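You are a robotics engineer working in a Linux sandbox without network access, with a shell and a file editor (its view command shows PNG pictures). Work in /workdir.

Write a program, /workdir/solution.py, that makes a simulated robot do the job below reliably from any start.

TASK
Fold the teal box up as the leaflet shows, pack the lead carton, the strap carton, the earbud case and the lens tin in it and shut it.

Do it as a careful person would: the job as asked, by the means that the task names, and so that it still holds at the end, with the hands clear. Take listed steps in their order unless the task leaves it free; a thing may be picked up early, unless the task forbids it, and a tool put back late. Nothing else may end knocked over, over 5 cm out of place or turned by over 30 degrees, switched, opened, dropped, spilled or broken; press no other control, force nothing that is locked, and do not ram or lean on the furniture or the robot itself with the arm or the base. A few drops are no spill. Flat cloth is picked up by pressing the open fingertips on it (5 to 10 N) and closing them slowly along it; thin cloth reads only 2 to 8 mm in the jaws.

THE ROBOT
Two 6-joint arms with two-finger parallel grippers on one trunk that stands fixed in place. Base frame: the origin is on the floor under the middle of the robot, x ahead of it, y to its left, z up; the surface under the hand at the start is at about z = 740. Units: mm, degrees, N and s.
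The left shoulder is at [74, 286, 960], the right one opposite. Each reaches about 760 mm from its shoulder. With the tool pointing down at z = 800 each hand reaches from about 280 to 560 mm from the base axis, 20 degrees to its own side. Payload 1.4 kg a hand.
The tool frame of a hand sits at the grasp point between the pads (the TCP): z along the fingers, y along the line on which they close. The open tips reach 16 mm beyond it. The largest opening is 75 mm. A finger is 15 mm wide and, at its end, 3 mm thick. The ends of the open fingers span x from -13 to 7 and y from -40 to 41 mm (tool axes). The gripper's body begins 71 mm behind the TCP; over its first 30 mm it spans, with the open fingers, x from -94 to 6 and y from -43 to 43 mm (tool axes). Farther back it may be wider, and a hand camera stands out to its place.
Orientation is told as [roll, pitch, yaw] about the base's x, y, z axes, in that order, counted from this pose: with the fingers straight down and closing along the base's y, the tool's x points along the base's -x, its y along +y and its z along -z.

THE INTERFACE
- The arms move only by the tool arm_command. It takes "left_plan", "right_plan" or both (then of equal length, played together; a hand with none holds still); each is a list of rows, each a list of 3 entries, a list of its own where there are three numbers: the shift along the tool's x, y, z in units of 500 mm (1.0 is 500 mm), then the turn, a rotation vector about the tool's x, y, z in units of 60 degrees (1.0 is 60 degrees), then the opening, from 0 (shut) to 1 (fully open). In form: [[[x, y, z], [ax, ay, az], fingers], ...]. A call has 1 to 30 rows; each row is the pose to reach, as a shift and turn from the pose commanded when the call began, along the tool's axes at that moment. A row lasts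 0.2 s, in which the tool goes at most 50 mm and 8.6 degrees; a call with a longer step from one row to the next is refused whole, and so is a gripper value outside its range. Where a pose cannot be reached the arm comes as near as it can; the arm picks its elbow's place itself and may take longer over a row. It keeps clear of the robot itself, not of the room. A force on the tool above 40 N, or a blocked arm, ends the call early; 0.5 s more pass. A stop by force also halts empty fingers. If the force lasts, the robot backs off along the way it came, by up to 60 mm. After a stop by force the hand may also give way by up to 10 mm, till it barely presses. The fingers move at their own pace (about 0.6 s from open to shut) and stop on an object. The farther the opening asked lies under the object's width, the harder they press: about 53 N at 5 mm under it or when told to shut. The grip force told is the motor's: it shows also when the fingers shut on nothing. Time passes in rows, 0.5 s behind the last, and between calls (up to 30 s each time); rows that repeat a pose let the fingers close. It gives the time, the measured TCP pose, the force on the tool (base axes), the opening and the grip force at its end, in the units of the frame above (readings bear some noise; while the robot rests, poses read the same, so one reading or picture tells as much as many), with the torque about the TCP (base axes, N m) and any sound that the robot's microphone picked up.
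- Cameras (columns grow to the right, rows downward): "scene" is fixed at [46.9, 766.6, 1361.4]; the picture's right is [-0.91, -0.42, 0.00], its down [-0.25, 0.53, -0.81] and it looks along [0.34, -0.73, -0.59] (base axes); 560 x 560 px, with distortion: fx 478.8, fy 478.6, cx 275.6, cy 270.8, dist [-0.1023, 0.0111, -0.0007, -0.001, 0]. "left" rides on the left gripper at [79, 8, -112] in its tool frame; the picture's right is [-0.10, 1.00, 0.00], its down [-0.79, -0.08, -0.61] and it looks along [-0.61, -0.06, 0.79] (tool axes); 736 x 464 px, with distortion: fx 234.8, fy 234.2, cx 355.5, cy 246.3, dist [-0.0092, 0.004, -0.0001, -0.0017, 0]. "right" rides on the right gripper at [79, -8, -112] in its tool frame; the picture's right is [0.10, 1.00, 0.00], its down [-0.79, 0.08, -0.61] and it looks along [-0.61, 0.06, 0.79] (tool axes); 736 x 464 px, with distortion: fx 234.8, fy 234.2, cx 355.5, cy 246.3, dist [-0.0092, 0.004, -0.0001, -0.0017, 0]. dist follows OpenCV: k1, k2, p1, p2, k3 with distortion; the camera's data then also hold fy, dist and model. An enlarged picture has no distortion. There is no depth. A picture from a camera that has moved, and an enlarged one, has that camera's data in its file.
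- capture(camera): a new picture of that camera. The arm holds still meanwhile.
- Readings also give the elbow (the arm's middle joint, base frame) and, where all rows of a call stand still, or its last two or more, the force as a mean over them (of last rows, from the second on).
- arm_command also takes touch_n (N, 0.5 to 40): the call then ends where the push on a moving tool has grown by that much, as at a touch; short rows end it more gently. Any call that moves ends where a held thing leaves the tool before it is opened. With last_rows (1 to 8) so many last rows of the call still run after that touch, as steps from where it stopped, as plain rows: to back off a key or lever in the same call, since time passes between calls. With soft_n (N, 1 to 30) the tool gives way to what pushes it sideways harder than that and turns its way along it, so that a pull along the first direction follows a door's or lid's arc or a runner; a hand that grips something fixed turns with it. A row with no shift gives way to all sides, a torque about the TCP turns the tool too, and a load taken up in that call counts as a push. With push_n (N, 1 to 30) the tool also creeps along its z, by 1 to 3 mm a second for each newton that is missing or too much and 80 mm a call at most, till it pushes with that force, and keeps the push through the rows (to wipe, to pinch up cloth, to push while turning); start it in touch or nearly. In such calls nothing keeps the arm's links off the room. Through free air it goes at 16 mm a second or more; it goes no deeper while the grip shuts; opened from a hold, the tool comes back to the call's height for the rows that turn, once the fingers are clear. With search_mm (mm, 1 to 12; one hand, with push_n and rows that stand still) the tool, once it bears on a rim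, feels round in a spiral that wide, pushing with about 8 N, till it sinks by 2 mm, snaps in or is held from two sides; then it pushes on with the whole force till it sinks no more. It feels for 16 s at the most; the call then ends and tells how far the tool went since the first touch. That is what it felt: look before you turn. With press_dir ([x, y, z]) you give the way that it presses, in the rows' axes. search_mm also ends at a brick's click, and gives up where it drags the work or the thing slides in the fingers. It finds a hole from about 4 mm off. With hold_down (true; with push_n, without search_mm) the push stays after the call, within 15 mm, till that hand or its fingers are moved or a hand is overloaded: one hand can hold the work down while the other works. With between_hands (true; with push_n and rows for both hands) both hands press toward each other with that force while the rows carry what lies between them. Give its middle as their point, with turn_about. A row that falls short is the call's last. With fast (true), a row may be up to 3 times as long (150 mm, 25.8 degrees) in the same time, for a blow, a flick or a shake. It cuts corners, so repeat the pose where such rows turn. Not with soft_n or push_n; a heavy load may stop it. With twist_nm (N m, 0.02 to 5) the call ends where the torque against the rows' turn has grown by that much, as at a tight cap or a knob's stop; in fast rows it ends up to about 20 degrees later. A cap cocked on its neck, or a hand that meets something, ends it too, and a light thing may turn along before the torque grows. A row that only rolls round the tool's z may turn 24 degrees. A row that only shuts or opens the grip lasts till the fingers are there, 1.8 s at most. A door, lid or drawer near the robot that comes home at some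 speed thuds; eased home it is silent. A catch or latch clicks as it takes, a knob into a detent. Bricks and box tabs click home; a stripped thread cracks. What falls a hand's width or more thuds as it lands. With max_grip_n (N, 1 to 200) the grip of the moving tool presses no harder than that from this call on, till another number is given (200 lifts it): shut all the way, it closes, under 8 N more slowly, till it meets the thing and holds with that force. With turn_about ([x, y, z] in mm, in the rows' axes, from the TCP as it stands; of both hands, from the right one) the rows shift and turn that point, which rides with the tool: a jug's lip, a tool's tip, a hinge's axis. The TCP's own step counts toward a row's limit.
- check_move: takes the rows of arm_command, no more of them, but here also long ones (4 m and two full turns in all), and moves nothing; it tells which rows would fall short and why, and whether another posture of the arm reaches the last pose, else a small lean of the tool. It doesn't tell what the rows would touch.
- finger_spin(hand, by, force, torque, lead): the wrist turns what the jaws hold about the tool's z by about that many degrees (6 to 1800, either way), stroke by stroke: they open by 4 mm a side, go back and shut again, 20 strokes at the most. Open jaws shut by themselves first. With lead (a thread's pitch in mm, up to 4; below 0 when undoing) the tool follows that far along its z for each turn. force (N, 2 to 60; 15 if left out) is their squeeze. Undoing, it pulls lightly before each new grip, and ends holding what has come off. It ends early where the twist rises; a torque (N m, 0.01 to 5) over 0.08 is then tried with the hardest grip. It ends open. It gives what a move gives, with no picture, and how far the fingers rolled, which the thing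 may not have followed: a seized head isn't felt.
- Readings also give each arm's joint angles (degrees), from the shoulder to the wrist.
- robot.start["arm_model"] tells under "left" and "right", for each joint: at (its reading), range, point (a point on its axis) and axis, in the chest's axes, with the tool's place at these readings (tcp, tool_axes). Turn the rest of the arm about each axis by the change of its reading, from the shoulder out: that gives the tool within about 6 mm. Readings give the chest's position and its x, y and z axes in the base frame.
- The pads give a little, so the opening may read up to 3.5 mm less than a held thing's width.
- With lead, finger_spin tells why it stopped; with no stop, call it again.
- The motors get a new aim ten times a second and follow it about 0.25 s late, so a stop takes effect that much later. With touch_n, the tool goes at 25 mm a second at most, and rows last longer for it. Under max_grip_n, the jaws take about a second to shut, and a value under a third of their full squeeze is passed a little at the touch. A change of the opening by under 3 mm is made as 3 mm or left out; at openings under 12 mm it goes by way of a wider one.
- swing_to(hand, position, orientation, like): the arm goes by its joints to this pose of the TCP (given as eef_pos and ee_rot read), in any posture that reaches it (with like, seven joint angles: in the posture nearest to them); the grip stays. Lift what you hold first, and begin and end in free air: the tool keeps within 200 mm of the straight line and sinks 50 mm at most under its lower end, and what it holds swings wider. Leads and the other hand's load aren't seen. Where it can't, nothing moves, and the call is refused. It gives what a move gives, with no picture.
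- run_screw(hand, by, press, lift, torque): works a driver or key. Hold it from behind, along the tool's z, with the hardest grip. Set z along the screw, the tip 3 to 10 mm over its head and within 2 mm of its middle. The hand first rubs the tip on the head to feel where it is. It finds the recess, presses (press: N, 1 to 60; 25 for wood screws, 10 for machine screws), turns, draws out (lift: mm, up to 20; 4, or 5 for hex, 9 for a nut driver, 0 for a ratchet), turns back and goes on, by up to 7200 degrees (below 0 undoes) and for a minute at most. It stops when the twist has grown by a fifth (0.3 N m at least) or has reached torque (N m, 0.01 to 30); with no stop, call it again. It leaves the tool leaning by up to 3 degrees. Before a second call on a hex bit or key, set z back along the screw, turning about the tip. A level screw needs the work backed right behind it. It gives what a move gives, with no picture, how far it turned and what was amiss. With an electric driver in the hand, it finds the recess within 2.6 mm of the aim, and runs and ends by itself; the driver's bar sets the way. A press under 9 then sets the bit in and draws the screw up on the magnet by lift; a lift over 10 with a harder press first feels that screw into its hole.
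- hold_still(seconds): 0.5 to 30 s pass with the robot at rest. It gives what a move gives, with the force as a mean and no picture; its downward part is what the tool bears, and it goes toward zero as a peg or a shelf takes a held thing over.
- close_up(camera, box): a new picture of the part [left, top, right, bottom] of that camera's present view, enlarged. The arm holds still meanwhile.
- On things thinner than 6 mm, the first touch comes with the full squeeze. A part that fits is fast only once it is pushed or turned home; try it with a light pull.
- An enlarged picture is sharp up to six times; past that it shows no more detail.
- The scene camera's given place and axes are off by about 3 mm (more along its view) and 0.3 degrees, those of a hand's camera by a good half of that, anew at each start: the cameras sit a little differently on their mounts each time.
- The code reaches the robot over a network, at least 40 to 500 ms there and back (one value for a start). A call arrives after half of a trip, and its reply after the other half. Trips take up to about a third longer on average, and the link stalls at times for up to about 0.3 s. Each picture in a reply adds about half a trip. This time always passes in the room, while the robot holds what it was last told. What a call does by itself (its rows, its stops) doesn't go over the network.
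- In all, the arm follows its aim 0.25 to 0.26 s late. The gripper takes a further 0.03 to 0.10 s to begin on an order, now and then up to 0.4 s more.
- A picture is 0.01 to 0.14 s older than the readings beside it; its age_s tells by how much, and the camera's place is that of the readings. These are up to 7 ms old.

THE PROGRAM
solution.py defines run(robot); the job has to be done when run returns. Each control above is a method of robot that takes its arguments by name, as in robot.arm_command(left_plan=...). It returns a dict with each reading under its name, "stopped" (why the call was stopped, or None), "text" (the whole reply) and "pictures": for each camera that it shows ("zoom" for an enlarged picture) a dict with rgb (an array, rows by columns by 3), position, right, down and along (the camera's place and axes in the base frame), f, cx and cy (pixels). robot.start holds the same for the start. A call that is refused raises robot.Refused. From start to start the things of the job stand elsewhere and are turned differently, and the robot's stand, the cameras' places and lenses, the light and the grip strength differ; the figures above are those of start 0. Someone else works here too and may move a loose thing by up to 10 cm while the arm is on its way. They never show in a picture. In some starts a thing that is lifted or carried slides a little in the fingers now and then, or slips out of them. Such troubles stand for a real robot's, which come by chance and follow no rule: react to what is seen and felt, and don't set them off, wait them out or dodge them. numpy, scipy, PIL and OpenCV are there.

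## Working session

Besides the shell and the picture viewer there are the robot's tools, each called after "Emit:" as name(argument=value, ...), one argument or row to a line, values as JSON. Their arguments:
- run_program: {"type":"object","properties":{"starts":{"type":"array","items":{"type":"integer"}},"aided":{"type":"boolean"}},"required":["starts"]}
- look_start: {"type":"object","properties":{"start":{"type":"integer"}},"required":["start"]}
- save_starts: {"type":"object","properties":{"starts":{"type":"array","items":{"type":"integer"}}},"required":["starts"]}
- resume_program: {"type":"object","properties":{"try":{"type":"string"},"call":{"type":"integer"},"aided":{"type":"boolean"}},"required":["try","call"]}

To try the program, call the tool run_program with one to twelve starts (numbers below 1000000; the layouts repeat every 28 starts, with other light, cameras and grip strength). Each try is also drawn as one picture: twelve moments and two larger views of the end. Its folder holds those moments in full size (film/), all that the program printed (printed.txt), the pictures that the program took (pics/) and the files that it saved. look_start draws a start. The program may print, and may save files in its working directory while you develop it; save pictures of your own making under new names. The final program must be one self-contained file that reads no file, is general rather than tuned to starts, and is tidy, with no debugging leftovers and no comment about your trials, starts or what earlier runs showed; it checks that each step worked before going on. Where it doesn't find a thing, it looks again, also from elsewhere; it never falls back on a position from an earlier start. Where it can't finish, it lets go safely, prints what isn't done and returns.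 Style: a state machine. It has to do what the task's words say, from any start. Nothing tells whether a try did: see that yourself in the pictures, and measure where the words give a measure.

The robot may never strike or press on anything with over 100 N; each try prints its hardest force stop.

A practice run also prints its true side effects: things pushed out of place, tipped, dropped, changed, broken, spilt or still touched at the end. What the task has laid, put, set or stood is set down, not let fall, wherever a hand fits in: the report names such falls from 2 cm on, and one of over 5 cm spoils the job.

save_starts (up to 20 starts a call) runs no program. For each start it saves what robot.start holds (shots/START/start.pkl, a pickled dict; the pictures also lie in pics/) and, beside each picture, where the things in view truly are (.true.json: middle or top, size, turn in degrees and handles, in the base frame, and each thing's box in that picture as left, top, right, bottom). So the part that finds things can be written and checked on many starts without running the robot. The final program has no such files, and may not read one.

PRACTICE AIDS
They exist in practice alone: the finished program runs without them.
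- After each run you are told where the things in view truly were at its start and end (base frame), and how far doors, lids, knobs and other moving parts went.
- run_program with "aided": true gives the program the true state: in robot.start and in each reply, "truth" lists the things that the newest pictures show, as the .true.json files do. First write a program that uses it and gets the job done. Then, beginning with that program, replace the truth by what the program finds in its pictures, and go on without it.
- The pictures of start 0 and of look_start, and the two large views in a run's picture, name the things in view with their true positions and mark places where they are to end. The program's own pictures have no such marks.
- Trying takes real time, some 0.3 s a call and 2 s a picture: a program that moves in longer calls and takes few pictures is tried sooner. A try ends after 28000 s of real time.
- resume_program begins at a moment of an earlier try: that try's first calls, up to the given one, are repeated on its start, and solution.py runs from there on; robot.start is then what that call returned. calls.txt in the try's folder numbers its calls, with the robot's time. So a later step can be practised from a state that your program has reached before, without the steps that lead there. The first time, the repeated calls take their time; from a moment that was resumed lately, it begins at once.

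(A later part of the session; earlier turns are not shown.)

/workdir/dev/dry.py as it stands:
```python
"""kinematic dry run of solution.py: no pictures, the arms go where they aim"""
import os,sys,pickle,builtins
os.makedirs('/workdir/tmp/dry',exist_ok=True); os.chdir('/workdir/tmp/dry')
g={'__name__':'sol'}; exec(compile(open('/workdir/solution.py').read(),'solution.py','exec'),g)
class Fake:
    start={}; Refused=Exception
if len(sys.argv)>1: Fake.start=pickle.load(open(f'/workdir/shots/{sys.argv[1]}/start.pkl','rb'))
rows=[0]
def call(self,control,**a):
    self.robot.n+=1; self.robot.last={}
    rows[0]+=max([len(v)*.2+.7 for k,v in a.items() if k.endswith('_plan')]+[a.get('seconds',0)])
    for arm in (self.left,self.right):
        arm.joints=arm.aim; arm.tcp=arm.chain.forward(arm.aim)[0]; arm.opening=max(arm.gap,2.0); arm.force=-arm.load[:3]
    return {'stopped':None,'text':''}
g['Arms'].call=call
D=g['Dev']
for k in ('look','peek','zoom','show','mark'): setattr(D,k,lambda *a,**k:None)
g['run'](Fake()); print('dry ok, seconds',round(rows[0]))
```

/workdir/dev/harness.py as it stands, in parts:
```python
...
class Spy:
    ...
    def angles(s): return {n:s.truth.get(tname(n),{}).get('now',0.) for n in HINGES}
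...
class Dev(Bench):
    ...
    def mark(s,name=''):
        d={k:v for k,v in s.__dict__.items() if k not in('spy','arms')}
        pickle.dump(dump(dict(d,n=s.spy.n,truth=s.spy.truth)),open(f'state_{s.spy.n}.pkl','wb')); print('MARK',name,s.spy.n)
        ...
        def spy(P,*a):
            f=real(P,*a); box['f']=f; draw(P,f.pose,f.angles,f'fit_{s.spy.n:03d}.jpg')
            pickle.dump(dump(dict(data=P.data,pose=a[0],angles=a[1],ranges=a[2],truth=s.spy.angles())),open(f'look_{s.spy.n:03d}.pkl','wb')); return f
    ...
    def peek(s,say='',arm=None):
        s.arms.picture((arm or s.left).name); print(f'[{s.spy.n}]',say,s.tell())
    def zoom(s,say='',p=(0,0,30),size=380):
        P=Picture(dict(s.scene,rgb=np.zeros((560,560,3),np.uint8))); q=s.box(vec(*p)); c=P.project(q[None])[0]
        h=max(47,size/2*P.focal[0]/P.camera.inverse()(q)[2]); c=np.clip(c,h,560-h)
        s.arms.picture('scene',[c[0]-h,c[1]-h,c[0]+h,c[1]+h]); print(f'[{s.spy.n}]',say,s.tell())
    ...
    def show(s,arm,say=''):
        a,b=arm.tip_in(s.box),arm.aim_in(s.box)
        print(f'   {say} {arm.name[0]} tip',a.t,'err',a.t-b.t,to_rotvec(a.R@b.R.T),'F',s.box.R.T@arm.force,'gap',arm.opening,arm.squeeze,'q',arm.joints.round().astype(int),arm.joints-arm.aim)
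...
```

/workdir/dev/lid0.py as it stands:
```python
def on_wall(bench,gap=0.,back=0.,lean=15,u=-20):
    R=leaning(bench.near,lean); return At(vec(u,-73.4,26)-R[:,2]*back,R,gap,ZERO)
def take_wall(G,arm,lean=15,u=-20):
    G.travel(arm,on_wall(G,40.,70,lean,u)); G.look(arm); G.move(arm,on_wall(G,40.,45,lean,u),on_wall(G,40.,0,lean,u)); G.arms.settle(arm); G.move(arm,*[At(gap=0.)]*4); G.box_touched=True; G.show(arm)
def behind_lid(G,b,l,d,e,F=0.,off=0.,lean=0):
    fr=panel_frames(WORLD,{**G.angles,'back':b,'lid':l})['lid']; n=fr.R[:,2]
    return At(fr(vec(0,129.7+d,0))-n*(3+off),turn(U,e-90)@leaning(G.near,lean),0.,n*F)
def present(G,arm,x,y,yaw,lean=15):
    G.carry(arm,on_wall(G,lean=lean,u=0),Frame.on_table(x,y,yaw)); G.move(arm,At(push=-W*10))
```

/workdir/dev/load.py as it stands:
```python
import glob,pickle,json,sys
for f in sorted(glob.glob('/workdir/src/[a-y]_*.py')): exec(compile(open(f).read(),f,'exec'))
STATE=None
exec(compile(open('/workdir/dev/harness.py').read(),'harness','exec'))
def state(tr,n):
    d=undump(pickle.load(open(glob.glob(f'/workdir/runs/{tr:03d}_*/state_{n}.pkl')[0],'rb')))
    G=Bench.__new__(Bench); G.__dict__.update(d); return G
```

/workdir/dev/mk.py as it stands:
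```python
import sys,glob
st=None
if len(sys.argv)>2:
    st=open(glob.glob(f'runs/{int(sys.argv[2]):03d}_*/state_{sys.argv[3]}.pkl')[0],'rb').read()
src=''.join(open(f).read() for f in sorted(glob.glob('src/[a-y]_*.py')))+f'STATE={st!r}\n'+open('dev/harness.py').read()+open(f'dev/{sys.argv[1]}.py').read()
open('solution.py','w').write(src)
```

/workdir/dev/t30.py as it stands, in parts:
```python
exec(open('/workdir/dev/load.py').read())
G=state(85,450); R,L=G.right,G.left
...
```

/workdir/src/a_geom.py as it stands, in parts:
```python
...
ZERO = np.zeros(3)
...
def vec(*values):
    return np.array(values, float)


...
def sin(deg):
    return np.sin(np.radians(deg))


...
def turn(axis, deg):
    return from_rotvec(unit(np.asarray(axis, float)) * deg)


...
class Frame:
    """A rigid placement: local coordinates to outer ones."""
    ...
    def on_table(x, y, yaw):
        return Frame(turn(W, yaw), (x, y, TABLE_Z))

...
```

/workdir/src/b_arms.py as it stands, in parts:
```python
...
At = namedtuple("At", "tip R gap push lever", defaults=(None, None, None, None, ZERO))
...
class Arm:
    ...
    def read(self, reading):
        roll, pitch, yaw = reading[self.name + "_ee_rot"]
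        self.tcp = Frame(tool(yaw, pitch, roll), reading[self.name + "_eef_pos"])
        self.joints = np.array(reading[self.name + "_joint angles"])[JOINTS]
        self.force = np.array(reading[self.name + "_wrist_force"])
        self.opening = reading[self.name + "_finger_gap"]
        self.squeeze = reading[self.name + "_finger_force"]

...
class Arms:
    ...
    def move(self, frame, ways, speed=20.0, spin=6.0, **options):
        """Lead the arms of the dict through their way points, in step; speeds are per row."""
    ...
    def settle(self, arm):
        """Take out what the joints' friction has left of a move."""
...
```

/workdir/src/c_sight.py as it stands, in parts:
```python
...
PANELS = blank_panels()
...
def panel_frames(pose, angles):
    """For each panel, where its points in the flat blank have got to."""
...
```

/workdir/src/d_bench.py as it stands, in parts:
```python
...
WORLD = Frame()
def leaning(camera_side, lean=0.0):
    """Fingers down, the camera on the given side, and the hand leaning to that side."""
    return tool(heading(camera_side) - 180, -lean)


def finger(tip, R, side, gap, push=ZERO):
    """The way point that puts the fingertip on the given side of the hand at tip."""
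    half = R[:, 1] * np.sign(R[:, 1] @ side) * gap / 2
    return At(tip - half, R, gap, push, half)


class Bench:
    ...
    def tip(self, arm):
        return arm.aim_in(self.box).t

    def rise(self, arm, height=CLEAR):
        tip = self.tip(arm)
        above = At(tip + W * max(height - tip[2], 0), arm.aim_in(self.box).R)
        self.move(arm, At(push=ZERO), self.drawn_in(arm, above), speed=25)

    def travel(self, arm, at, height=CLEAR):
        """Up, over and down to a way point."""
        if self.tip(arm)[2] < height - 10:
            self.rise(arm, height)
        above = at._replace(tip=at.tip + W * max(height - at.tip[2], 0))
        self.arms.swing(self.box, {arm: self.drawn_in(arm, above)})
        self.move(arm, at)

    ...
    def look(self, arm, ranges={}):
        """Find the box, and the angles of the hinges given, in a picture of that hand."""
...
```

View /workdir/tmp/a.png

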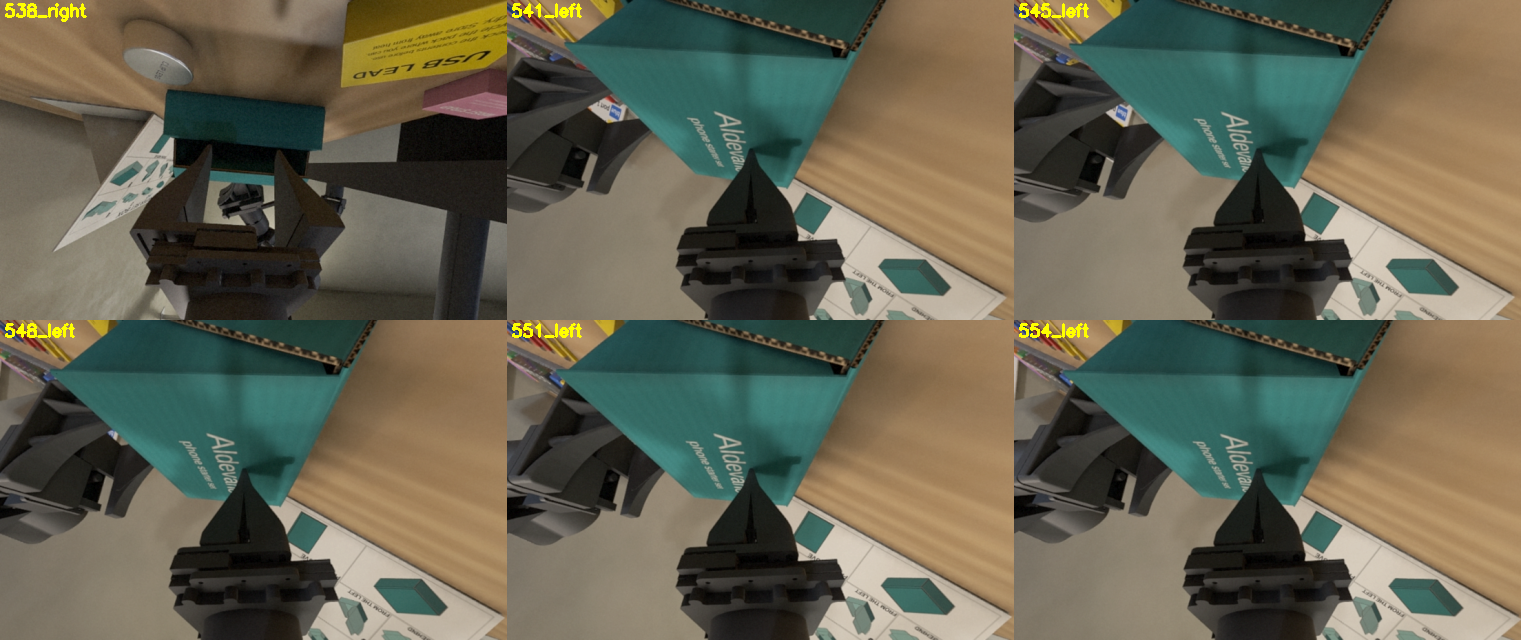

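```bash
cd /workdir && cat dev/lid0.py > dev/e46.py && cat >> dev/e46.py <<'EOF'
def heard(G): return G.spy.last.get('heard') or ''
def run(robot):
    G=Dev(robot); R=G.right; L=G.left
    l0=G.tip(L)
    for g in (15.,75.,15.,75.):
        G.move(R,*[At(gap=g)]*3); G.peek(f'gap {g}',L)
    G.show(L); G.show(R); G.mark()
    G.move(L,At(vec(0,l0[1],62),push=-W*12-V*4),speed=4)
    for g in (15.,75.):
        G.move(R,*[At(gap=g)]*3); G.peek(f'gap {g}',L)
    G.arms.move(G.box,{L:[At(push=-W*8)],R:[At(G.tip(R)+vec(0,-40,5),push=ZERO)]},speed=6); G.peek('right off',R)
    for f in (12,18):
        G.move(L,At(vec(0,l0[1],58),push=-W*f),speed=4); G.peek(f'{f} {heard(G)}',R)
    G.mark(); G.arms.call('hold_still',seconds=3)
    G.rise(L,200); G.arms.call('hold_still',seconds=2); G.peek('free',R); G.arms.call('hold_still',seconds=20); G.zoom(p=(0,0,50),size=300)
EOF
python3 dev/mk.py e46 90 476 && python3 dev/dry.py 2>&1 | tail -5
```

```text
dry ok, seconds 41
```

Emit:
resume_program(
  try="090_start26",
  call=476,
  aided=true,
)

```text
start 26: the program crashed; ended at 887 s after 10 calls; force stops 1, the hardest at 40 N; side effects: order box front is still touched; order box lid is still touched; order box flap is still touched; picture: runs/091_start26/film.png
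truly, at the start (base frame, mm): teal box middle [451.0, 101.0, 741.0], turned 1.0 degrees; lead carton middle [348.0, -240.0, 750.0], turned 31.0 degrees; teal box inside top [451.0, 102.0, 743.0], turned 1.0 degrees; strap carton middle [307.0, -84.0, 748.0], turned 18.0 degrees; earbud case middle [502.0, -375.0, 750.0], turned 60.0 degrees; lens tin middle [497.0, -198.0, 749.0], turned 52.0 degrees; teal box left front ear middle [331.0, -5.0, 741.0], turned to -0.0 degrees (shut 90.0, open 0.0); teal box left side middle [328.0, 98.0, 741.0], turned to 0.0 degrees (shut 90.0, open 0.0); teal box front wall middle [454.0, -3.0, 741.0], turned to -0.0 degrees (shut 90.0, open 0.0); teal box left back ear middle [326.0, 200.0, 741.0], turned to 0.0 degrees (shut 90.0, open 0.0); teal box wall top middle [455.0, -32.0, 741.0], turned to -0.0 degrees (shut 90.0, open 0.0); teal box inner wall middle [455.0, -62.0, 741.0], turned to -0.0 degrees (shut 90.0, open 0.0); teal box back wall middle [449.0, 204.0, 741.0], turned to -0.0 degrees (shut 90.0, open 0.0); yellow lead middle [337.0, -535.0, 742.0]; small yellow plug middle [457.0, -511.0, 744.0], turned -90.0 degrees; teal box left lid wing middle [334.0, 302.0, 741.0], turned to 0.0 degrees (shut 90.0, open 0.0)
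truly, at the end (base frame, mm): teal box middle [444.0, -45.0, 741.0], turned -3.0 degrees; lead carton middle [348.0, -240.0, 750.0], turned 31.0 degrees; lens tin middle [497.0, -198.0, 749.0], turned 52.0 degrees; teal box wall top middle [440.0, -118.0, 795.0], turned to 83.2 degrees (shut 90.0, open 0.0); teal box lid flap middle [441.0, -109.0, 820.0], turned to 93.2 degrees (shut 90.0, open 0.0); teal box lid middle [444.0, -36.0, 818.0], turned to 71.1 degrees (shut 90.0, open 0.0); teal box front wall middle [440.0, -121.0, 768.0], turned to 89.5 degrees (shut 90.0, open 0.0); teal box inner wall middle [440.0, -114.0, 769.0], turned to 96.0 degrees (shut 90.0, open 0.0); teal box back wall middle [448.0, 32.0, 768.0], turned to 89.7 degrees (shut 90.0, open 0.0); teal box left front ear middle [373.0, -115.0, 768.0], turned to 89.6 degrees (shut 90.0, open 0.0); teal box left back ear middle [380.0, 32.0, 768.0], turned to 89.6 degrees (shut 90.0, open 0.0); teal box left lid wing middle [351.0, -41.0, 800.0], turned to 87.5 degrees (shut 90.0, open 0.0); teal box right back ear middle [515.0, 25.0, 769.0], turned to 89.6 degrees (shut 90.0, open 0.0); teal box left side middle [347.0, -40.0, 768.0], turned to 89.2 degrees (shut 90.0, open 0.0); teal box right lid wing middle [537.0, -50.0, 800.0], turned to 87.4 degrees (shut 90.0, open 0.0); leaflet middle [718.0, 178.0, 873.0], turned -96.0 degrees
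truly, parts that move: teal box left front ear turns from 90 (shut) to 0 (open) degrees: -0 at the start, -0 to 90.1 on the way, 89.6 at the end; teal box left side turns from 90 (shut) to 0 (open) degrees: 0 at the start, 0 to 89.2 on the way, 89.2 at the end; teal box front wall turns from 90 (shut) to 0 (open) degrees: -0 at the start, -0 to 90.5 on the way, 89.5 at the end; teal box left back ear turns from 90 (shut) to 0 (open) degrees: 0 at the start, 0 to 90.2 on the way, 89.6 at the end; teal box wall top turns from 90 (shut) to 0 (open) degrees: -0 at the start, -0 to 84.2 on the way, 83.2 at the end; teal box inner wall turns from 90 (shut) to 0 (open) degrees: -0 at the start, -0 to 96 on the way, 96 at the end; teal box back wall turns from 90 (shut) to 0 (open) degrees: -0 at the start, -0 to 90.5 on the way, 89.7 at the end; teal box left lid wing turns from 90 (shut) to 0 (open) degrees: 0 at the start, 0 to 87.5 on the way, 87.5 at the end
[478] gap 15.0 front=90 top=84 inner=95 back=90 lid=67 flap=95 LS=89 LW=88 LFE=90 LBE=90 RS=89 RW=87 RBE=90 [443 -45 741] -1.0 
[480] gap 75.0 front=90 top=84 inner=96 back=90 lid=67 flap=96 LS=89 LW=88 LFE=90 LBE=90 RS=89 RW=87 RBE=90 [441 -45 741] -3.0 
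[482] gap 15.0 front=90 top=83 inner=96 back=90 lid=67 flap=97 LS=89 LW=88 LFE=90 LBE=90 RS=89 RW=87 RBE=90 [442 -45 741] -3.0 
[484] gap 75.0 front=90 top=83 inner=96 back=90 lid=67 flap=96 LS=89 LW=88 LFE=90 LBE=90 RS=89 RW=87 RBE=90 [442 -45 741] -3.0 
    l tip [-0.3 37.8 68.1] err [-0.3  3.7 -3.2] [ 0.9 -0.1 -0.1] F [-1.1  6.3 11.7] gap 0.0 43.4 q [ 32  30 116  -9  80  45] [-0.2  0.   0.3  0.2  0.4 -0.7]
    r tip [ 23.2 -68.1  64.1] err [23.2 -1.5  7. ] [ 0.3 -5.4 -0.8] F [ 2.4 -5.9  1.9] gap 74.8 0.0 q [  9  32 115   9  38 -68] [-0.6 -0.3 -0.4 -4.6  1.  -0. ]
MARK  484
Traceback (most recent call last):
  File "solution.py", line 1088, in run
    G.move(R,*[At(gap=g)]*3); G.peek(f'gap {g}',L)
    ~~~~~~^^^^^^^^^^^^^^^^^^
  File "solution.py", line 655, in move
    self.arms.move(self.box, {arm: way}, **options)
    ~~~~~~~~~~~~~~^^^^^^^^^^^^^^^^^^^^^^^^^^^^^^^^^
  File "solution.py", line 274, in move
    self.play({arm: arm.along(frame, own, counts) for arm, own in stations.items()}, **options)
    ~~~~~~~~~^^^^^^^^^^^^^^^^^^^^^^^^^^^^^^^^^^^^^^^^^^^^^^^^^^^^^^^^^^^^^^^^^^^^^^^^^^^^^^^^^^
  File "solution.py", line 314, in play
    raise Trouble(f"a move ended early: {reply['stopped'] or why[0]}")
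<run_path>.Trouble: a move ended early: stopped in row 1 (left hand): the force on the tool passed its limit at 40 N (the readings are from after the stop); the commanded pose is now the measured one
```

```bash
cd /workdir && cat dev/lid0.py > dev/e47.py && cat >> dev/e47.py <<'EOF'
def heard(G): return G.spy.last.get('heard') or ''
def run(robot):
    G=Dev(robot); R=G.right; L=G.left; G.angles.update(back=36,lid=10,flap=54)
    Rs=turn(U,90-28)@leaning(G.near,15)
    def on_flap(th,ph,F=0.,off=0.,r=29):
        fr=panel_frames(WORLD,{**G.angles,'back':90,'lid':th,'flap':ph})['flap']; n=fr.R[:,2]
        return At(fr(vec(0,272.6+r,0))-n*(off+2),Rs,0.,V*F)
    bl=lambda *x,**k: behind_lid(G,*x,lean=30,**k)
    a=bl(36,10,62,22,off=16); out=a._replace(tip=a.tip-a.R[:,2]*110)
    G.travel(L,out._replace(tip=out.tip+V*50),210); G.move(L,out); G.look(L,{'back':(25,60)}); b0=G.angles['back']; G.move(L,bl(b0,10,62,22,off=16))
    G.move(R,At(push=ZERO),At(gap=36.),At()); G.move(R,At(vec(0,-73,85)))
    G.move(R,At(vec(0,-135,90),Rs,0.)); G.look(R); G.move(R,At(vec(0,-100,44))); G.arms.settle(R); G.move(R,At(vec(0,-81,44)),speed=4); G.peek('stop',R); G.mark()
    for w in ([(b0,10,62,22,0),(60,16,56,25,1.5),(75,22,52,28,2.5),(90,28,48,30,4)],[(90,45,52,45,3.5),(90,62,58,55,3)]):
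        G.arms.move(G.box,{L:[bl(*x) for x in w],R:[At(push=V*x[4]*sin(x[0]+x[1])) for x in w]},speed=6); G.show(L); G.peek(str(w[-1]),R)
    G.arms.move(G.box,{L:[At(push=-W*3)],R:[At(push=ZERO)]}); G.move(R,At(vec(0,-125,50)),At(vec(0,-135,100))); G.box_touched=True; G.angles.update(back=89,lid=62); G.mark()
    for k in range(2):
        G.look(R,{'lid':(45,80),'flap':(40,70)}); t0=G.angles['lid']
        if abs(t0-65)<3: break
        G.move(L,At(G.tip(L)+W*(t0-65)*1.0),speed=4); G.angles['lid']=65
    G.zoom(p=(0,0,50),size=300); G.mark()
    p0=G.angles['flap']; l0=G.tip(L)
    G.move(R,on_flap(t0,p0,off=14)); G.arms.settle(R); G.peek('facing',R)
    for w in ([(t0,p0,0),(t0+1,72,2)],[(t0+2,88,3.5),(max(t0+3,68),104,5)],[(72,104,5),(78,100,5)]):
        G.arms.move(G.box,{L:[At(l0-W*(t-t0)*.9,push=-W*3-V*F*.8) for t,p,F in w],R:[on_flap(t,p,F) for t,p,F in w]},speed=3); G.show(L); G.show(R); G.peek(str(np.round(w[-1])),R); G.mark()
    G.arms.move(G.box,{L:[At(push=-W*6)],R:[At(G.tip(R)+vec(0,-40,15),push=ZERO)]},speed=6); G.peek('right off',R)
    for f in (12,18):
        G.move(L,At(vec(0,l0[1],58),push=-W*f),speed=4); G.peek(f'{f} {heard(G)}',R)
    G.mark(); G.arms.call('hold_still',seconds=3)
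    G.rise(L,200); G.arms.call('hold_still',seconds=2); G.peek('free',R); G.arms.call('hold_still',seconds=20); G.zoom(p=(0,0,50),size=300)
EOF
python3 dev/mk.py e47 88 435 && python3 dev/dry.py 2>&1 | tail -5
```

```text
dry ok, seconds 70
```

Emit:
resume_program(
  try="088_start26",
  call=435,
  aided=true,
)

```text
start 26: the program crashed; ended at 857 s after 21 calls; force stops 0; side effects: order box lid is still touched; picture: runs/092_start26/film.png
truly, at the start (base frame, mm): teal box middle [451.0, 101.0, 741.0], turned 1.0 degrees; lead carton middle [348.0, -240.0, 750.0], turned 31.0 degrees; teal box inside top [451.0, 102.0, 743.0], turned 1.0 degrees; strap carton middle [307.0, -84.0, 748.0], turned 18.0 degrees; earbud case middle [502.0, -375.0, 750.0], turned 60.0 degrees; lens tin middle [497.0, -198.0, 749.0], turned 52.0 degrees; teal box left front ear middle [331.0, -5.0, 741.0], turned to -0.0 degrees (shut 90.0, open 0.0); teal box left side middle [328.0, 98.0, 741.0], turned to 0.0 degrees (shut 90.0, open 0.0); teal box front wall middle [454.0, -3.0, 741.0], turned to -0.0 degrees (shut 90.0, open 0.0); teal box left back ear middle [326.0, 200.0, 741.0], turned to 0.0 degrees (shut 90.0, open 0.0); teal box wall top middle [455.0, -32.0, 741.0], turned to -0.0 degrees (shut 90.0, open 0.0); teal box inner wall middle [455.0, -62.0, 741.0], turned to -0.0 degrees (shut 90.0, open 0.0); teal box back wall middle [449.0, 204.0, 741.0], turned to -0.0 degrees (shut 90.0, open 0.0); yellow lead middle [337.0, -535.0, 742.0]; small yellow plug middle [457.0, -511.0, 744.0], turned -90.0 degrees; teal box left lid wing middle [334.0, 302.0, 741.0], turned to 0.0 degrees (shut 90.0, open 0.0)
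truly, at the end (base frame, mm): teal box middle [428.0, -118.0, 744.0], turned 8.0 degrees; lead carton middle [348.0, -242.0, 750.0], turned 29.0 degrees; teal box inside top [428.0, -116.0, 746.0], turned 8.0 degrees; strap carton middle [234.0, -187.0, 748.0], turned -9.0 degrees; earbud case middle [502.0, -375.0, 750.0], turned 60.0 degrees; lens tin middle [500.0, -210.0, 749.0], turned 44.0 degrees; teal box lid middle [411.0, 0.0, 864.0], turned to 11.5 degrees (shut 90.0, open 0.0); teal box wall top middle [439.0, -192.0, 795.0], turned to 84.1 degrees (shut 90.0, open 0.0); teal box back wall middle [415.0, -30.0, 771.0], turned to 61.1 degrees (shut 90.0, open 0.0); teal box inner wall middle [438.0, -188.0, 769.0], turned to 95.1 degrees (shut 90.0, open 0.0); teal box front wall middle [439.0, -195.0, 768.0], turned to 89.5 degrees (shut 90.0, open 0.0); teal box left front ear middle [372.0, -201.0, 769.0], turned to 89.6 degrees (shut 90.0, open 0.0); teal box right back ear middle [484.0, -35.0, 774.0], turned to 87.4 degrees (shut 90.0, open 0.0); teal box right lid wing middle [506.0, -5.0, 872.0], turned to 86.5 degrees (shut 90.0, open 0.0); teal box left back ear middle [351.0, -55.0, 774.0], turned to 88.4 degrees (shut 90.0, open 0.0); teal box left lid wing middle [321.0, -32.0, 872.0], turned to 86.9 degrees (shut 90.0, open 0.0)
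truly, parts that move: teal box left front ear turns from 90 (shut) to 0 (open) degrees: -0 at the start, -0 to 89.6 on the way, 89.6 at the end; teal box left side turns from 90 (shut) to 0 (open) degrees: 0 at the start, 0 to 89.2 on the way, 89.2 at the end; teal box front wall turns from 90 (shut) to 0 (open) degrees: -0 at the start, -0 to 90.5 on the way, 89.5 at the end; teal box left back ear turns from 90 (shut) to 0 (open) degrees: 0 at the start, 0 to 90.4 on the way, 88.4 at the end; teal box wall top turns from 90 (shut) to 0 (open) degrees: -0 at the start, -0 to 85.8 on the way, 84.1 at the end; teal box inner wall turns from 90 (shut) to 0 (open) degrees: -0 at the start, -0 to 95.1 on the way, 95.1 at the end; teal box back wall turns from 90 (shut) to 0 (open) degrees: -0 at the start, -0 to 90.5 on the way, 61.1 at the end; teal box left lid wing turns from 90 (shut) to 0 (open) degrees: 0 at the start, 0 to 86.9 on the way, 86.9 at the end
[440] l 87 0.94 back=32 | true front=90 top=86 inner=95 lid=10 flap=54 LS=89 LW=87 LFE=90 LBE=88 RS=89 [423 -35 741] -1.0 
[449] stop front=90 top=84 inner=95 back=32 lid=10 flap=54 LS=89 LW=87 RS=89 RW=86 [423 -35 741] -1.0 
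MARK  449
    l tip [  5.4  62.3 102.2] err [5.4 4.4 3.3] [-0.4 -0.6  0.9] F [-3.2  8.2  4.9] gap 0.0 43.1 q [ 20  29 134 -42  57  57] [-0.8 -0.2 -0.1 -0.6  0.   0.2]
[451] (90, 28, 48, 30, 4) front=90 top=84 inner=95 back=90 lid=11 LS=89 LW=87 LBE=90 RW=86 RBE=90 [430 -29 771] -3.0 23
    l tip [33.7 50.6 95. ] err [33.7 23.2  9.5] [ 2.2 -5.2  5.4] F [0.2 9.5 4.5] gap 0.0 43.2 q [ 30  26 118 -10  85  45] [-2.4 -0.4 -0.5 -2.1  5.3 -1.1]
[453] (90, 62, 58, 55, 3) front=90 top=84 inner=95 back=90 lid=11 LS=89 LW=87 LBE=90 RW=86 RBE=90 [443 -44 761] -12.0 15
MARK  455
[456] r 0 0.00 lid=75 flap=64 | true front=90 top=84 inner=95 back=61 lid=12 LW=87 LFE=90 LBE=88 RW=86 RBE=87 [ 428 -118  744] 8.0 2
Traceback (most recent call last):
  File "solution.py", line 1095, in run
    G.look(R,{'lid':(45,80),'flap':(40,70)}); t0=G.angles['lid']
    ~~~~~~^^^^^^^^^^^^^^^^^^^^^^^^^^^^^^^^^^
  File "solution.py", line 1048, in look
    try: return Bench.look(s,arm,ranges,**k)
                ~~~~~~~~~~^^^^^^^^^^^^^^^^^^
  File "solution.py", line 702, in look
    raise Trouble(f"the {arm.name} hand does not see the box as expected")
<run_path>.Trouble: the right hand does not see the box as expected
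```

```bash
cd /workdir && python3 - <<'EOF'
s=open('dev/e47.py').read()
a=s.index("    G.move(R,At(push=ZERO),At(gap=36.),At())"); b=s.index("    G.arms.move(G.box,{L:[At(push=-W*3)]")
new='''    def stop(al,F,down=2): return finger(vec(0,-78,38),turn(U,al)@leaning(G.near,15),-V,22.,V*F-W*down)
    G.move(L,*[bl(*x) for x in [(b0,10,62,22,0),(60,16,58,25,1.5),(75,20,55,28,2.5),(90,24,52,30,4)]],speed=6); G.show(L); G.peek('up',R); G.mark()
    G.move(R,At(push=V*3),At(gap=22.),At(),stop(0,3.5),stop(15,3.5),stop(30,3.5),spin=4); G.show(R); G.peek('rolled',R)
    for al,w in ((62,[(90,42,54,42,3.5)]),(62,[(90,63,58,55,3)])):
        G.arms.move(G.box,{L:[bl(*x) for x in w],R:[stop(al,x[4]*sin(x[0]+x[1])) for x in w]},speed=6,spin=4); G.show(L); G.show(R); G.peek(str(w[-1]),R)
'''
s=s[:a]+new+s[b:]
s=s.replace("G.move(R,At(vec(0,-125,50)),At(vec(0,-135,100)))","G.move(R,At(vec(0,-125,55)),At(vec(0,-135,100),gap=0.))")
open('dev/e48.py','w').write(s)
EOF
python3 dev/mk.py e48 88 435 && python3 dev/dry.py 2>&1 | tail -5
```

```text
dry ok, seconds 67
```

Emit:
resume_program(
  try="088_start26",
  call=435,
  aided=true,
)

```text
start 26: the program crashed; ended at 853 s after 16 calls; force stops 0; side effects: order box lid is still touched; picture: runs/093_start26/film.png
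truly, at the start (base frame, mm): teal box middle [451.0, 101.0, 741.0], turned 1.0 degrees; lead carton middle [348.0, -240.0, 750.0], turned 31.0 degrees; teal box inside top [451.0, 102.0, 743.0], turned 1.0 degrees; strap carton middle [307.0, -84.0, 748.0], turned 18.0 degrees; earbud case middle [502.0, -375.0, 750.0], turned 60.0 degrees; lens tin middle [497.0, -198.0, 749.0], turned 52.0 degrees; teal box left front ear middle [331.0, -5.0, 741.0], turned to -0.0 degrees (shut 90.0, open 0.0); teal box left side middle [328.0, 98.0, 741.0], turned to 0.0 degrees (shut 90.0, open 0.0); teal box front wall middle [454.0, -3.0, 741.0], turned to -0.0 degrees (shut 90.0, open 0.0); teal box left back ear middle [326.0, 200.0, 741.0], turned to 0.0 degrees (shut 90.0, open 0.0); teal box wall top middle [455.0, -32.0, 741.0], turned to -0.0 degrees (shut 90.0, open 0.0); teal box inner wall middle [455.0, -62.0, 741.0], turned to -0.0 degrees (shut 90.0, open 0.0); teal box back wall middle [449.0, 204.0, 741.0], turned to -0.0 degrees (shut 90.0, open 0.0); yellow lead middle [337.0, -535.0, 742.0]; small yellow plug middle [457.0, -511.0, 744.0], turned -90.0 degrees; teal box left lid wing middle [334.0, 302.0, 741.0], turned to 0.0 degrees (shut 90.0, open 0.0)
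truly, at the end (base frame, mm): teal box middle [419.0, -75.0, 741.0], turned 2.0 degrees; lead carton middle [348.0, -240.0, 750.0], turned 31.0 degrees; strap carton middle [234.0, -187.0, 748.0], turned -9.0 degrees; earbud case middle [502.0, -375.0, 750.0], turned 60.0 degrees; lens tin middle [497.0, -198.0, 749.0], turned 52.0 degrees; teal box lid middle [418.0, -32.0, 854.0], turned to 40.0 degrees (shut 90.0, open 0.0); teal box wall top middle [422.0, -148.0, 795.0], turned to 83.7 degrees (shut 90.0, open 0.0); teal box front wall middle [422.0, -152.0, 768.0], turned to 89.5 degrees (shut 90.0, open 0.0); teal box inner wall middle [422.0, -144.0, 769.0], turned to 95.5 degrees (shut 90.0, open 0.0); teal box back wall middle [416.0, 5.0, 768.0], turned to 83.5 degrees (shut 90.0, open 0.0); teal box left back ear middle [349.0, -4.0, 768.0], turned to 89.1 degrees (shut 90.0, open 0.0); teal box right back ear middle [484.0, 1.0, 768.0], turned to 89.1 degrees (shut 90.0, open 0.0); teal box left lid wing middle [325.0, -54.0, 845.0], turned to 87.0 degrees (shut 90.0, open 0.0); teal box right lid wing middle [512.0, -47.0, 845.0], turned to 86.6 degrees (shut 90.0, open 0.0); teal box lid flap middle [420.0, -93.0, 917.0], turned to 47.2 degrees (shut 90.0, open 0.0); teal box left side middle [322.0, -78.0, 768.0], turned to 89.2 degrees (shut 90.0, open 0.0)
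truly, parts that move: teal box left front ear turns from 90 (shut) to 0 (open) degrees: -0 at the start, -0 to 89.6 on the way, 89.6 at the end; teal box left side turns from 90 (shut) to 0 (open) degrees: 0 at the start, 0 to 89.2 on the way, 89.2 at the end; teal box front wall turns from 90 (shut) to 0 (open) degrees: -0 at the start, -0 to 90 on the way, 89.5 at the end; teal box left back ear turns from 90 (shut) to 0 (open) degrees: 0 at the start, 0 to 90.1 on the way, 89.1 at the end; teal box wall top turns from 90 (shut) to 0 (open) degrees: -0 at the start, -0 to 85.8 on the way, 83.7 at the end; teal box inner wall turns from 90 (shut) to 0 (open) degrees: -0 at the start, -0 to 95.5 on the way, 95.5 at the end; teal box back wall turns from 90 (shut) to 0 (open) degrees: -0 at the start, -0 to 90.5 on the way, 83.5 at the end; teal box left lid wing turns from 90 (shut) to 0 (open) degrees: 0 at the start, 0 to 87.3 on the way, 87 at the end
0.3]
[443] up front=90 top=86 inner=95 back=90 lid=26 flap=54 LW=87 LFE=90 LBE=90 RW=86 [423 -35 742] -1.0 
MARK  443
    r tip [ -4.6 -73.5  37.4] err [-4.6 -5.  -6.1] [-2.   1.1 -0.4] F [ 0.1 -2.1  1.6] gap 22.0 1.3 q [ 18  31 119   4  68  29] [ 0.2  0.4 -0.1  1.5  1.6 -0.2]
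[445] rolled front=90 top=84 inner=95 back=90 lid=31 flap=52 LW=87 LFE=90 LBE=90 RW=86 [418 -29 743] -4.0 1
    l tip [  5.2  30.9 116.8] err [  5.2 -12.8  19.3] [-2.8 -3.1 -1.3] F [0.2 1.7 0.6] gap 0.0 43.3 q [ 27  24 127 -26  66  51] [ 0.7 -0.7 -0.6 -3.  -1.3  0.7]
    r tip [ -3.7 -75.1  40.2] err [-3.7 -2.2 -7.6] [-1.3  1.2 -0.7] F [ 0.1 -1.1  2.5] gap 22.5 10.0 q [  6  43 129 -32  35  39] [ 0.2  0.2  0.6  0.7  1.4 -0.3]
[447] (90, 42, 54, 42, 3.5) front=90 top=84 inner=95 back=90 lid=54 flap=52 LW=87 LFE=90 LBE=90 RBE=90 [427 -21 773] -8.0 25
    l tip [ 18.6  10.5 116.8] err [ 18.6 -16.4  32.1] [-4.8 -5.2 -0.8] F [-1.4  2.3  5.5] gap 0.0 43.4 q [ 33  25 117 -13  79  46] [-0.1 -1.1 -1.3 -4.6 -1.4  0.5]
    r tip [ -3.2 -75.7  40.1] err [-3.2 -2.9 -7.6] [-1.2  1.1 -0.8] F [-1.2 -0.2  1.9] gap 22.8 10.6 q [  6  43 129 -32  35  39] [-0.   0.3  0.6  0.6  1.4 -0.2]
[449] (90, 63, 58, 55, 3) front=90 top=84 inner=95 back=90 lid=56 flap=51 LW=87 LBE=90 RW=87 RBE=90 [427 -20 773] -8.0 24
Traceback (most recent call last):
  File "solution.py", line 1094, in run
    G.arms.move(G.box,{L:[At(push=-W*3)],R:[At(push=ZERO)]}); G.move(R,At(vec(0,-125,55)),At(vec(0,-135,100),gap=0.)); G.box_touched=True; G.angles.update(back=89,lid=62); G.mark()
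                                                              ~~~~~~^^^^^^^^^^^^^^^^^^^^^^^^^^^^^^^^^^^^^^^^^^^^^^^^^
  File "solution.py", line 655, in move
    self.arms.move(self.box, {arm: way}, **options)
    ~~~~~~~~~~~~~~^^^^^^^^^^^^^^^^^^^^^^^^^^^^^^^^^
  File "solution.py", line 274, in move
    self.play({arm: arm.along(frame, own, counts) for arm, own in stations.items()}, **options)
    ~~~~~~~~~^^^^^^^^^^^^^^^^^^^^^^^^^^^^^^^^^^^^^^^^^^^^^^^^^^^^^^^^^^^^^^^^^^^^^^^^^^^^^^^^^^
  File "solution.py", line 314, in play
    raise Trouble(f"a move ended early: {reply['stopped'] or why[0]}")
<run_path>.Trouble: a move ended early: stopped in row 6 (right hand): the held thing left the tool; the commanded pose is now the measured one
```

```bash
cd /workdir && python3 - <<'EOF'
import cv2,numpy as np,json,glob
ims=[]
for s in range(28):
    im=cv2.imread(f'shots/{s}/pics/000_scene.png')
    im=im[110:400,120:520]
    im=cv2.resize(im,(310,225),interpolation=cv2.INTER_AREA); cv2.putText(im,str(s),(4,16),0,.55,(0,255,255),2); ims.append(im)
ims+= [ims[0]*0]*2
cv2.imwrite('tmp/a.png',np.vstack([np.hstack(ims[k:k+5]) for k in range(0,30,5)]))
names={}
for s in range(28):
    for f in glob.glob(f'shots/{s}/pics/*.true.json'):
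        d=json.load(open(f)); d=d if isinstance(d,list) else d.get('things',d)
        for t in d:
            if not t['name'].startswith('teal'): names.setdefault(t['name'],{})[s]=t
for n,v in names.items(): print(n,len(v),{tuple(t.get('size',())) for t in v.values()} if len(v)>6 else '')
print(names['lens tin'][0])
EOF
```

```text
lead carton 28 {(66.0, 46.0, 20.0)}
strap carton 28 {(70.0, 36.0, 17.0)}
earbud case 28 {(58.0, 38.0, 21.0)}
lens tin 28 {(46.0, 46.0, 18.0)}
yellow lead 17 {()}
small yellow plug 10 {(13.0, 8.0, 40.0)}
large yellow plug 6 
small red plug 4 
{'name': 'lens tin', 'centre': [555.0, -209.0, 749.0], 'size': [46.0, 46.0, 18.0], 'yaw': -145.0, 'tilt': 0, 'foot_top_z': [740.0, 758.0]}
```

View /workdir/tmp/a.png

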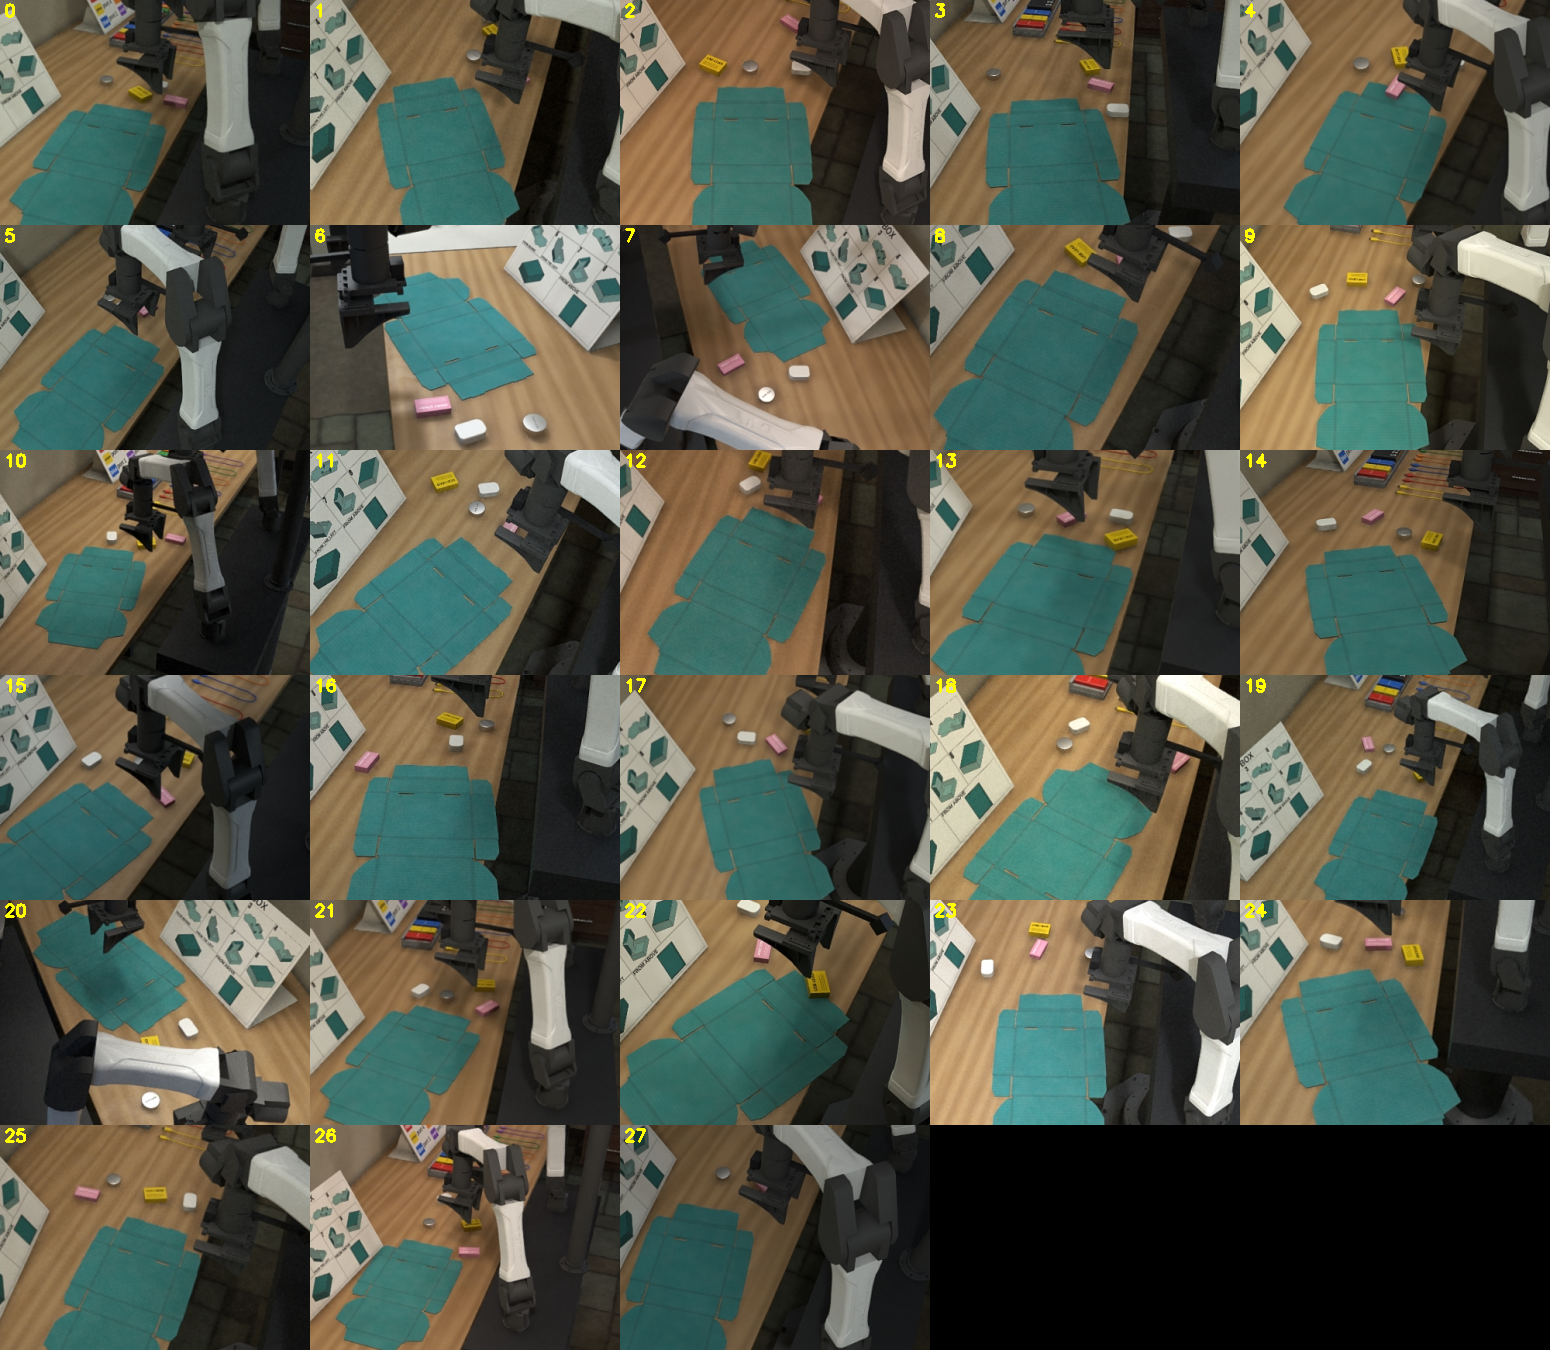

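```bash
cd /workdir && cat > dev/t31.py <<'EOF'
exec(open('/workdir/dev/load.py').read())
def truth(s):
    o={}
    for f in glob.glob(f'/workdir/shots/{s}/pics/*.true.json'):
        d=json.load(open(f)); d=d if isinstance(d,list) else d.get('things',d)
        o.update({t['name']:t for t in d})
    return o
if __name__=='__main__':
  ims=[]; K=.19
  P=lambda p:(int((560-p[1])*K),int((900-p[0])*K))
  for s in range(28):
    T=truth(s); im=np.full((int(780*K),int(1140*K),3),255,np.uint8); b=T['teal box']; F=Frame.on_table(*b['centre'][:2],b['yaw'])
    for p in PANELS.values(): cv2.polylines(im,[np.array([P(F(vec(*q,0))) for q in p.outline])],True,(150,150,0))
    for n,c in (('lead carton',(0,200,230)),('strap carton',(180,100,255)),('earbud case',(200,0,0)),('lens tin',(90,90,90))):
        t=T[n]; G=Frame.on_table(*t['centre'][:2],t['yaw']); a,bb=t['size'][:2]
        cv2.fillPoly(im,[np.array([P(G(vec(i*a/2,j*bb/2,0))) for i,j in((1,1),(1,-1),(-1,-1),(-1,1))])],c)
    for n,t in T.items():
        if 'plug' in n or n=='yellow lead': cv2.circle(im,P(t['centre']),2,(0,0,255),-1)
        if n=='leaflet': cv2.circle(im,P(t['centre']),4,(0,0,0),1)
    cv2.circle(im,P((60,-300)),int(470*K),(200,200,200)); cv2.circle(im,P((60,300)),int(470*K),(200,200,200)); cv2.line(im,P((120,0)),P((900,0)),(220,220,220))
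    cv2.putText(im,str(s),(4,16),0,.55,(0,0,0),1); cv2.rectangle(im,(0,0),im.shape[1::-1],(0,0,0)); ims.append(im)
    print(s,*[f"{n[:4]}({T[n]['centre'][0]:.0f},{T[n]['centre'][1]:.0f})r{np.hypot(T[n]['centre'][0]-60,T[n]['centre'][1]+300):.0f}" for n in('lead carton','strap carton','earbud case','lens tin') if np.hypot(T[n]['centre'][0]-60,T[n]['centre'][1]+300)>560])
  cv2.imwrite('tmp/a.png',np.vstack([np.hstack(ims[k:k+7]) for k in range(0,28,7)]))
EOF
python3 dev/t31.py | grep '('
```

```text
2 lead(640,-77)r621
3 lens(660,-38)r655
4 lens(615,-84)r596
5 lens(583,-99)r560
6 lens(621,-219)r567
8 lead(560,-9)r579
9 earb(673,-199)r621
10 earb(596,-134)r561
11 lead(659,-133)r622
13 lens(569,-43)r570
14 stra(648,-208)r595 earb(765,-116)r729
15 earb(631,-14)r639
16 stra(587,56)r636
17 lens(650,-168)r605
19 stra(631,-160)r588 earb(598,-39)r598
23 earb(680,-118)r646
25 stra(730,-163)r684 lens(680,-246)r622
```

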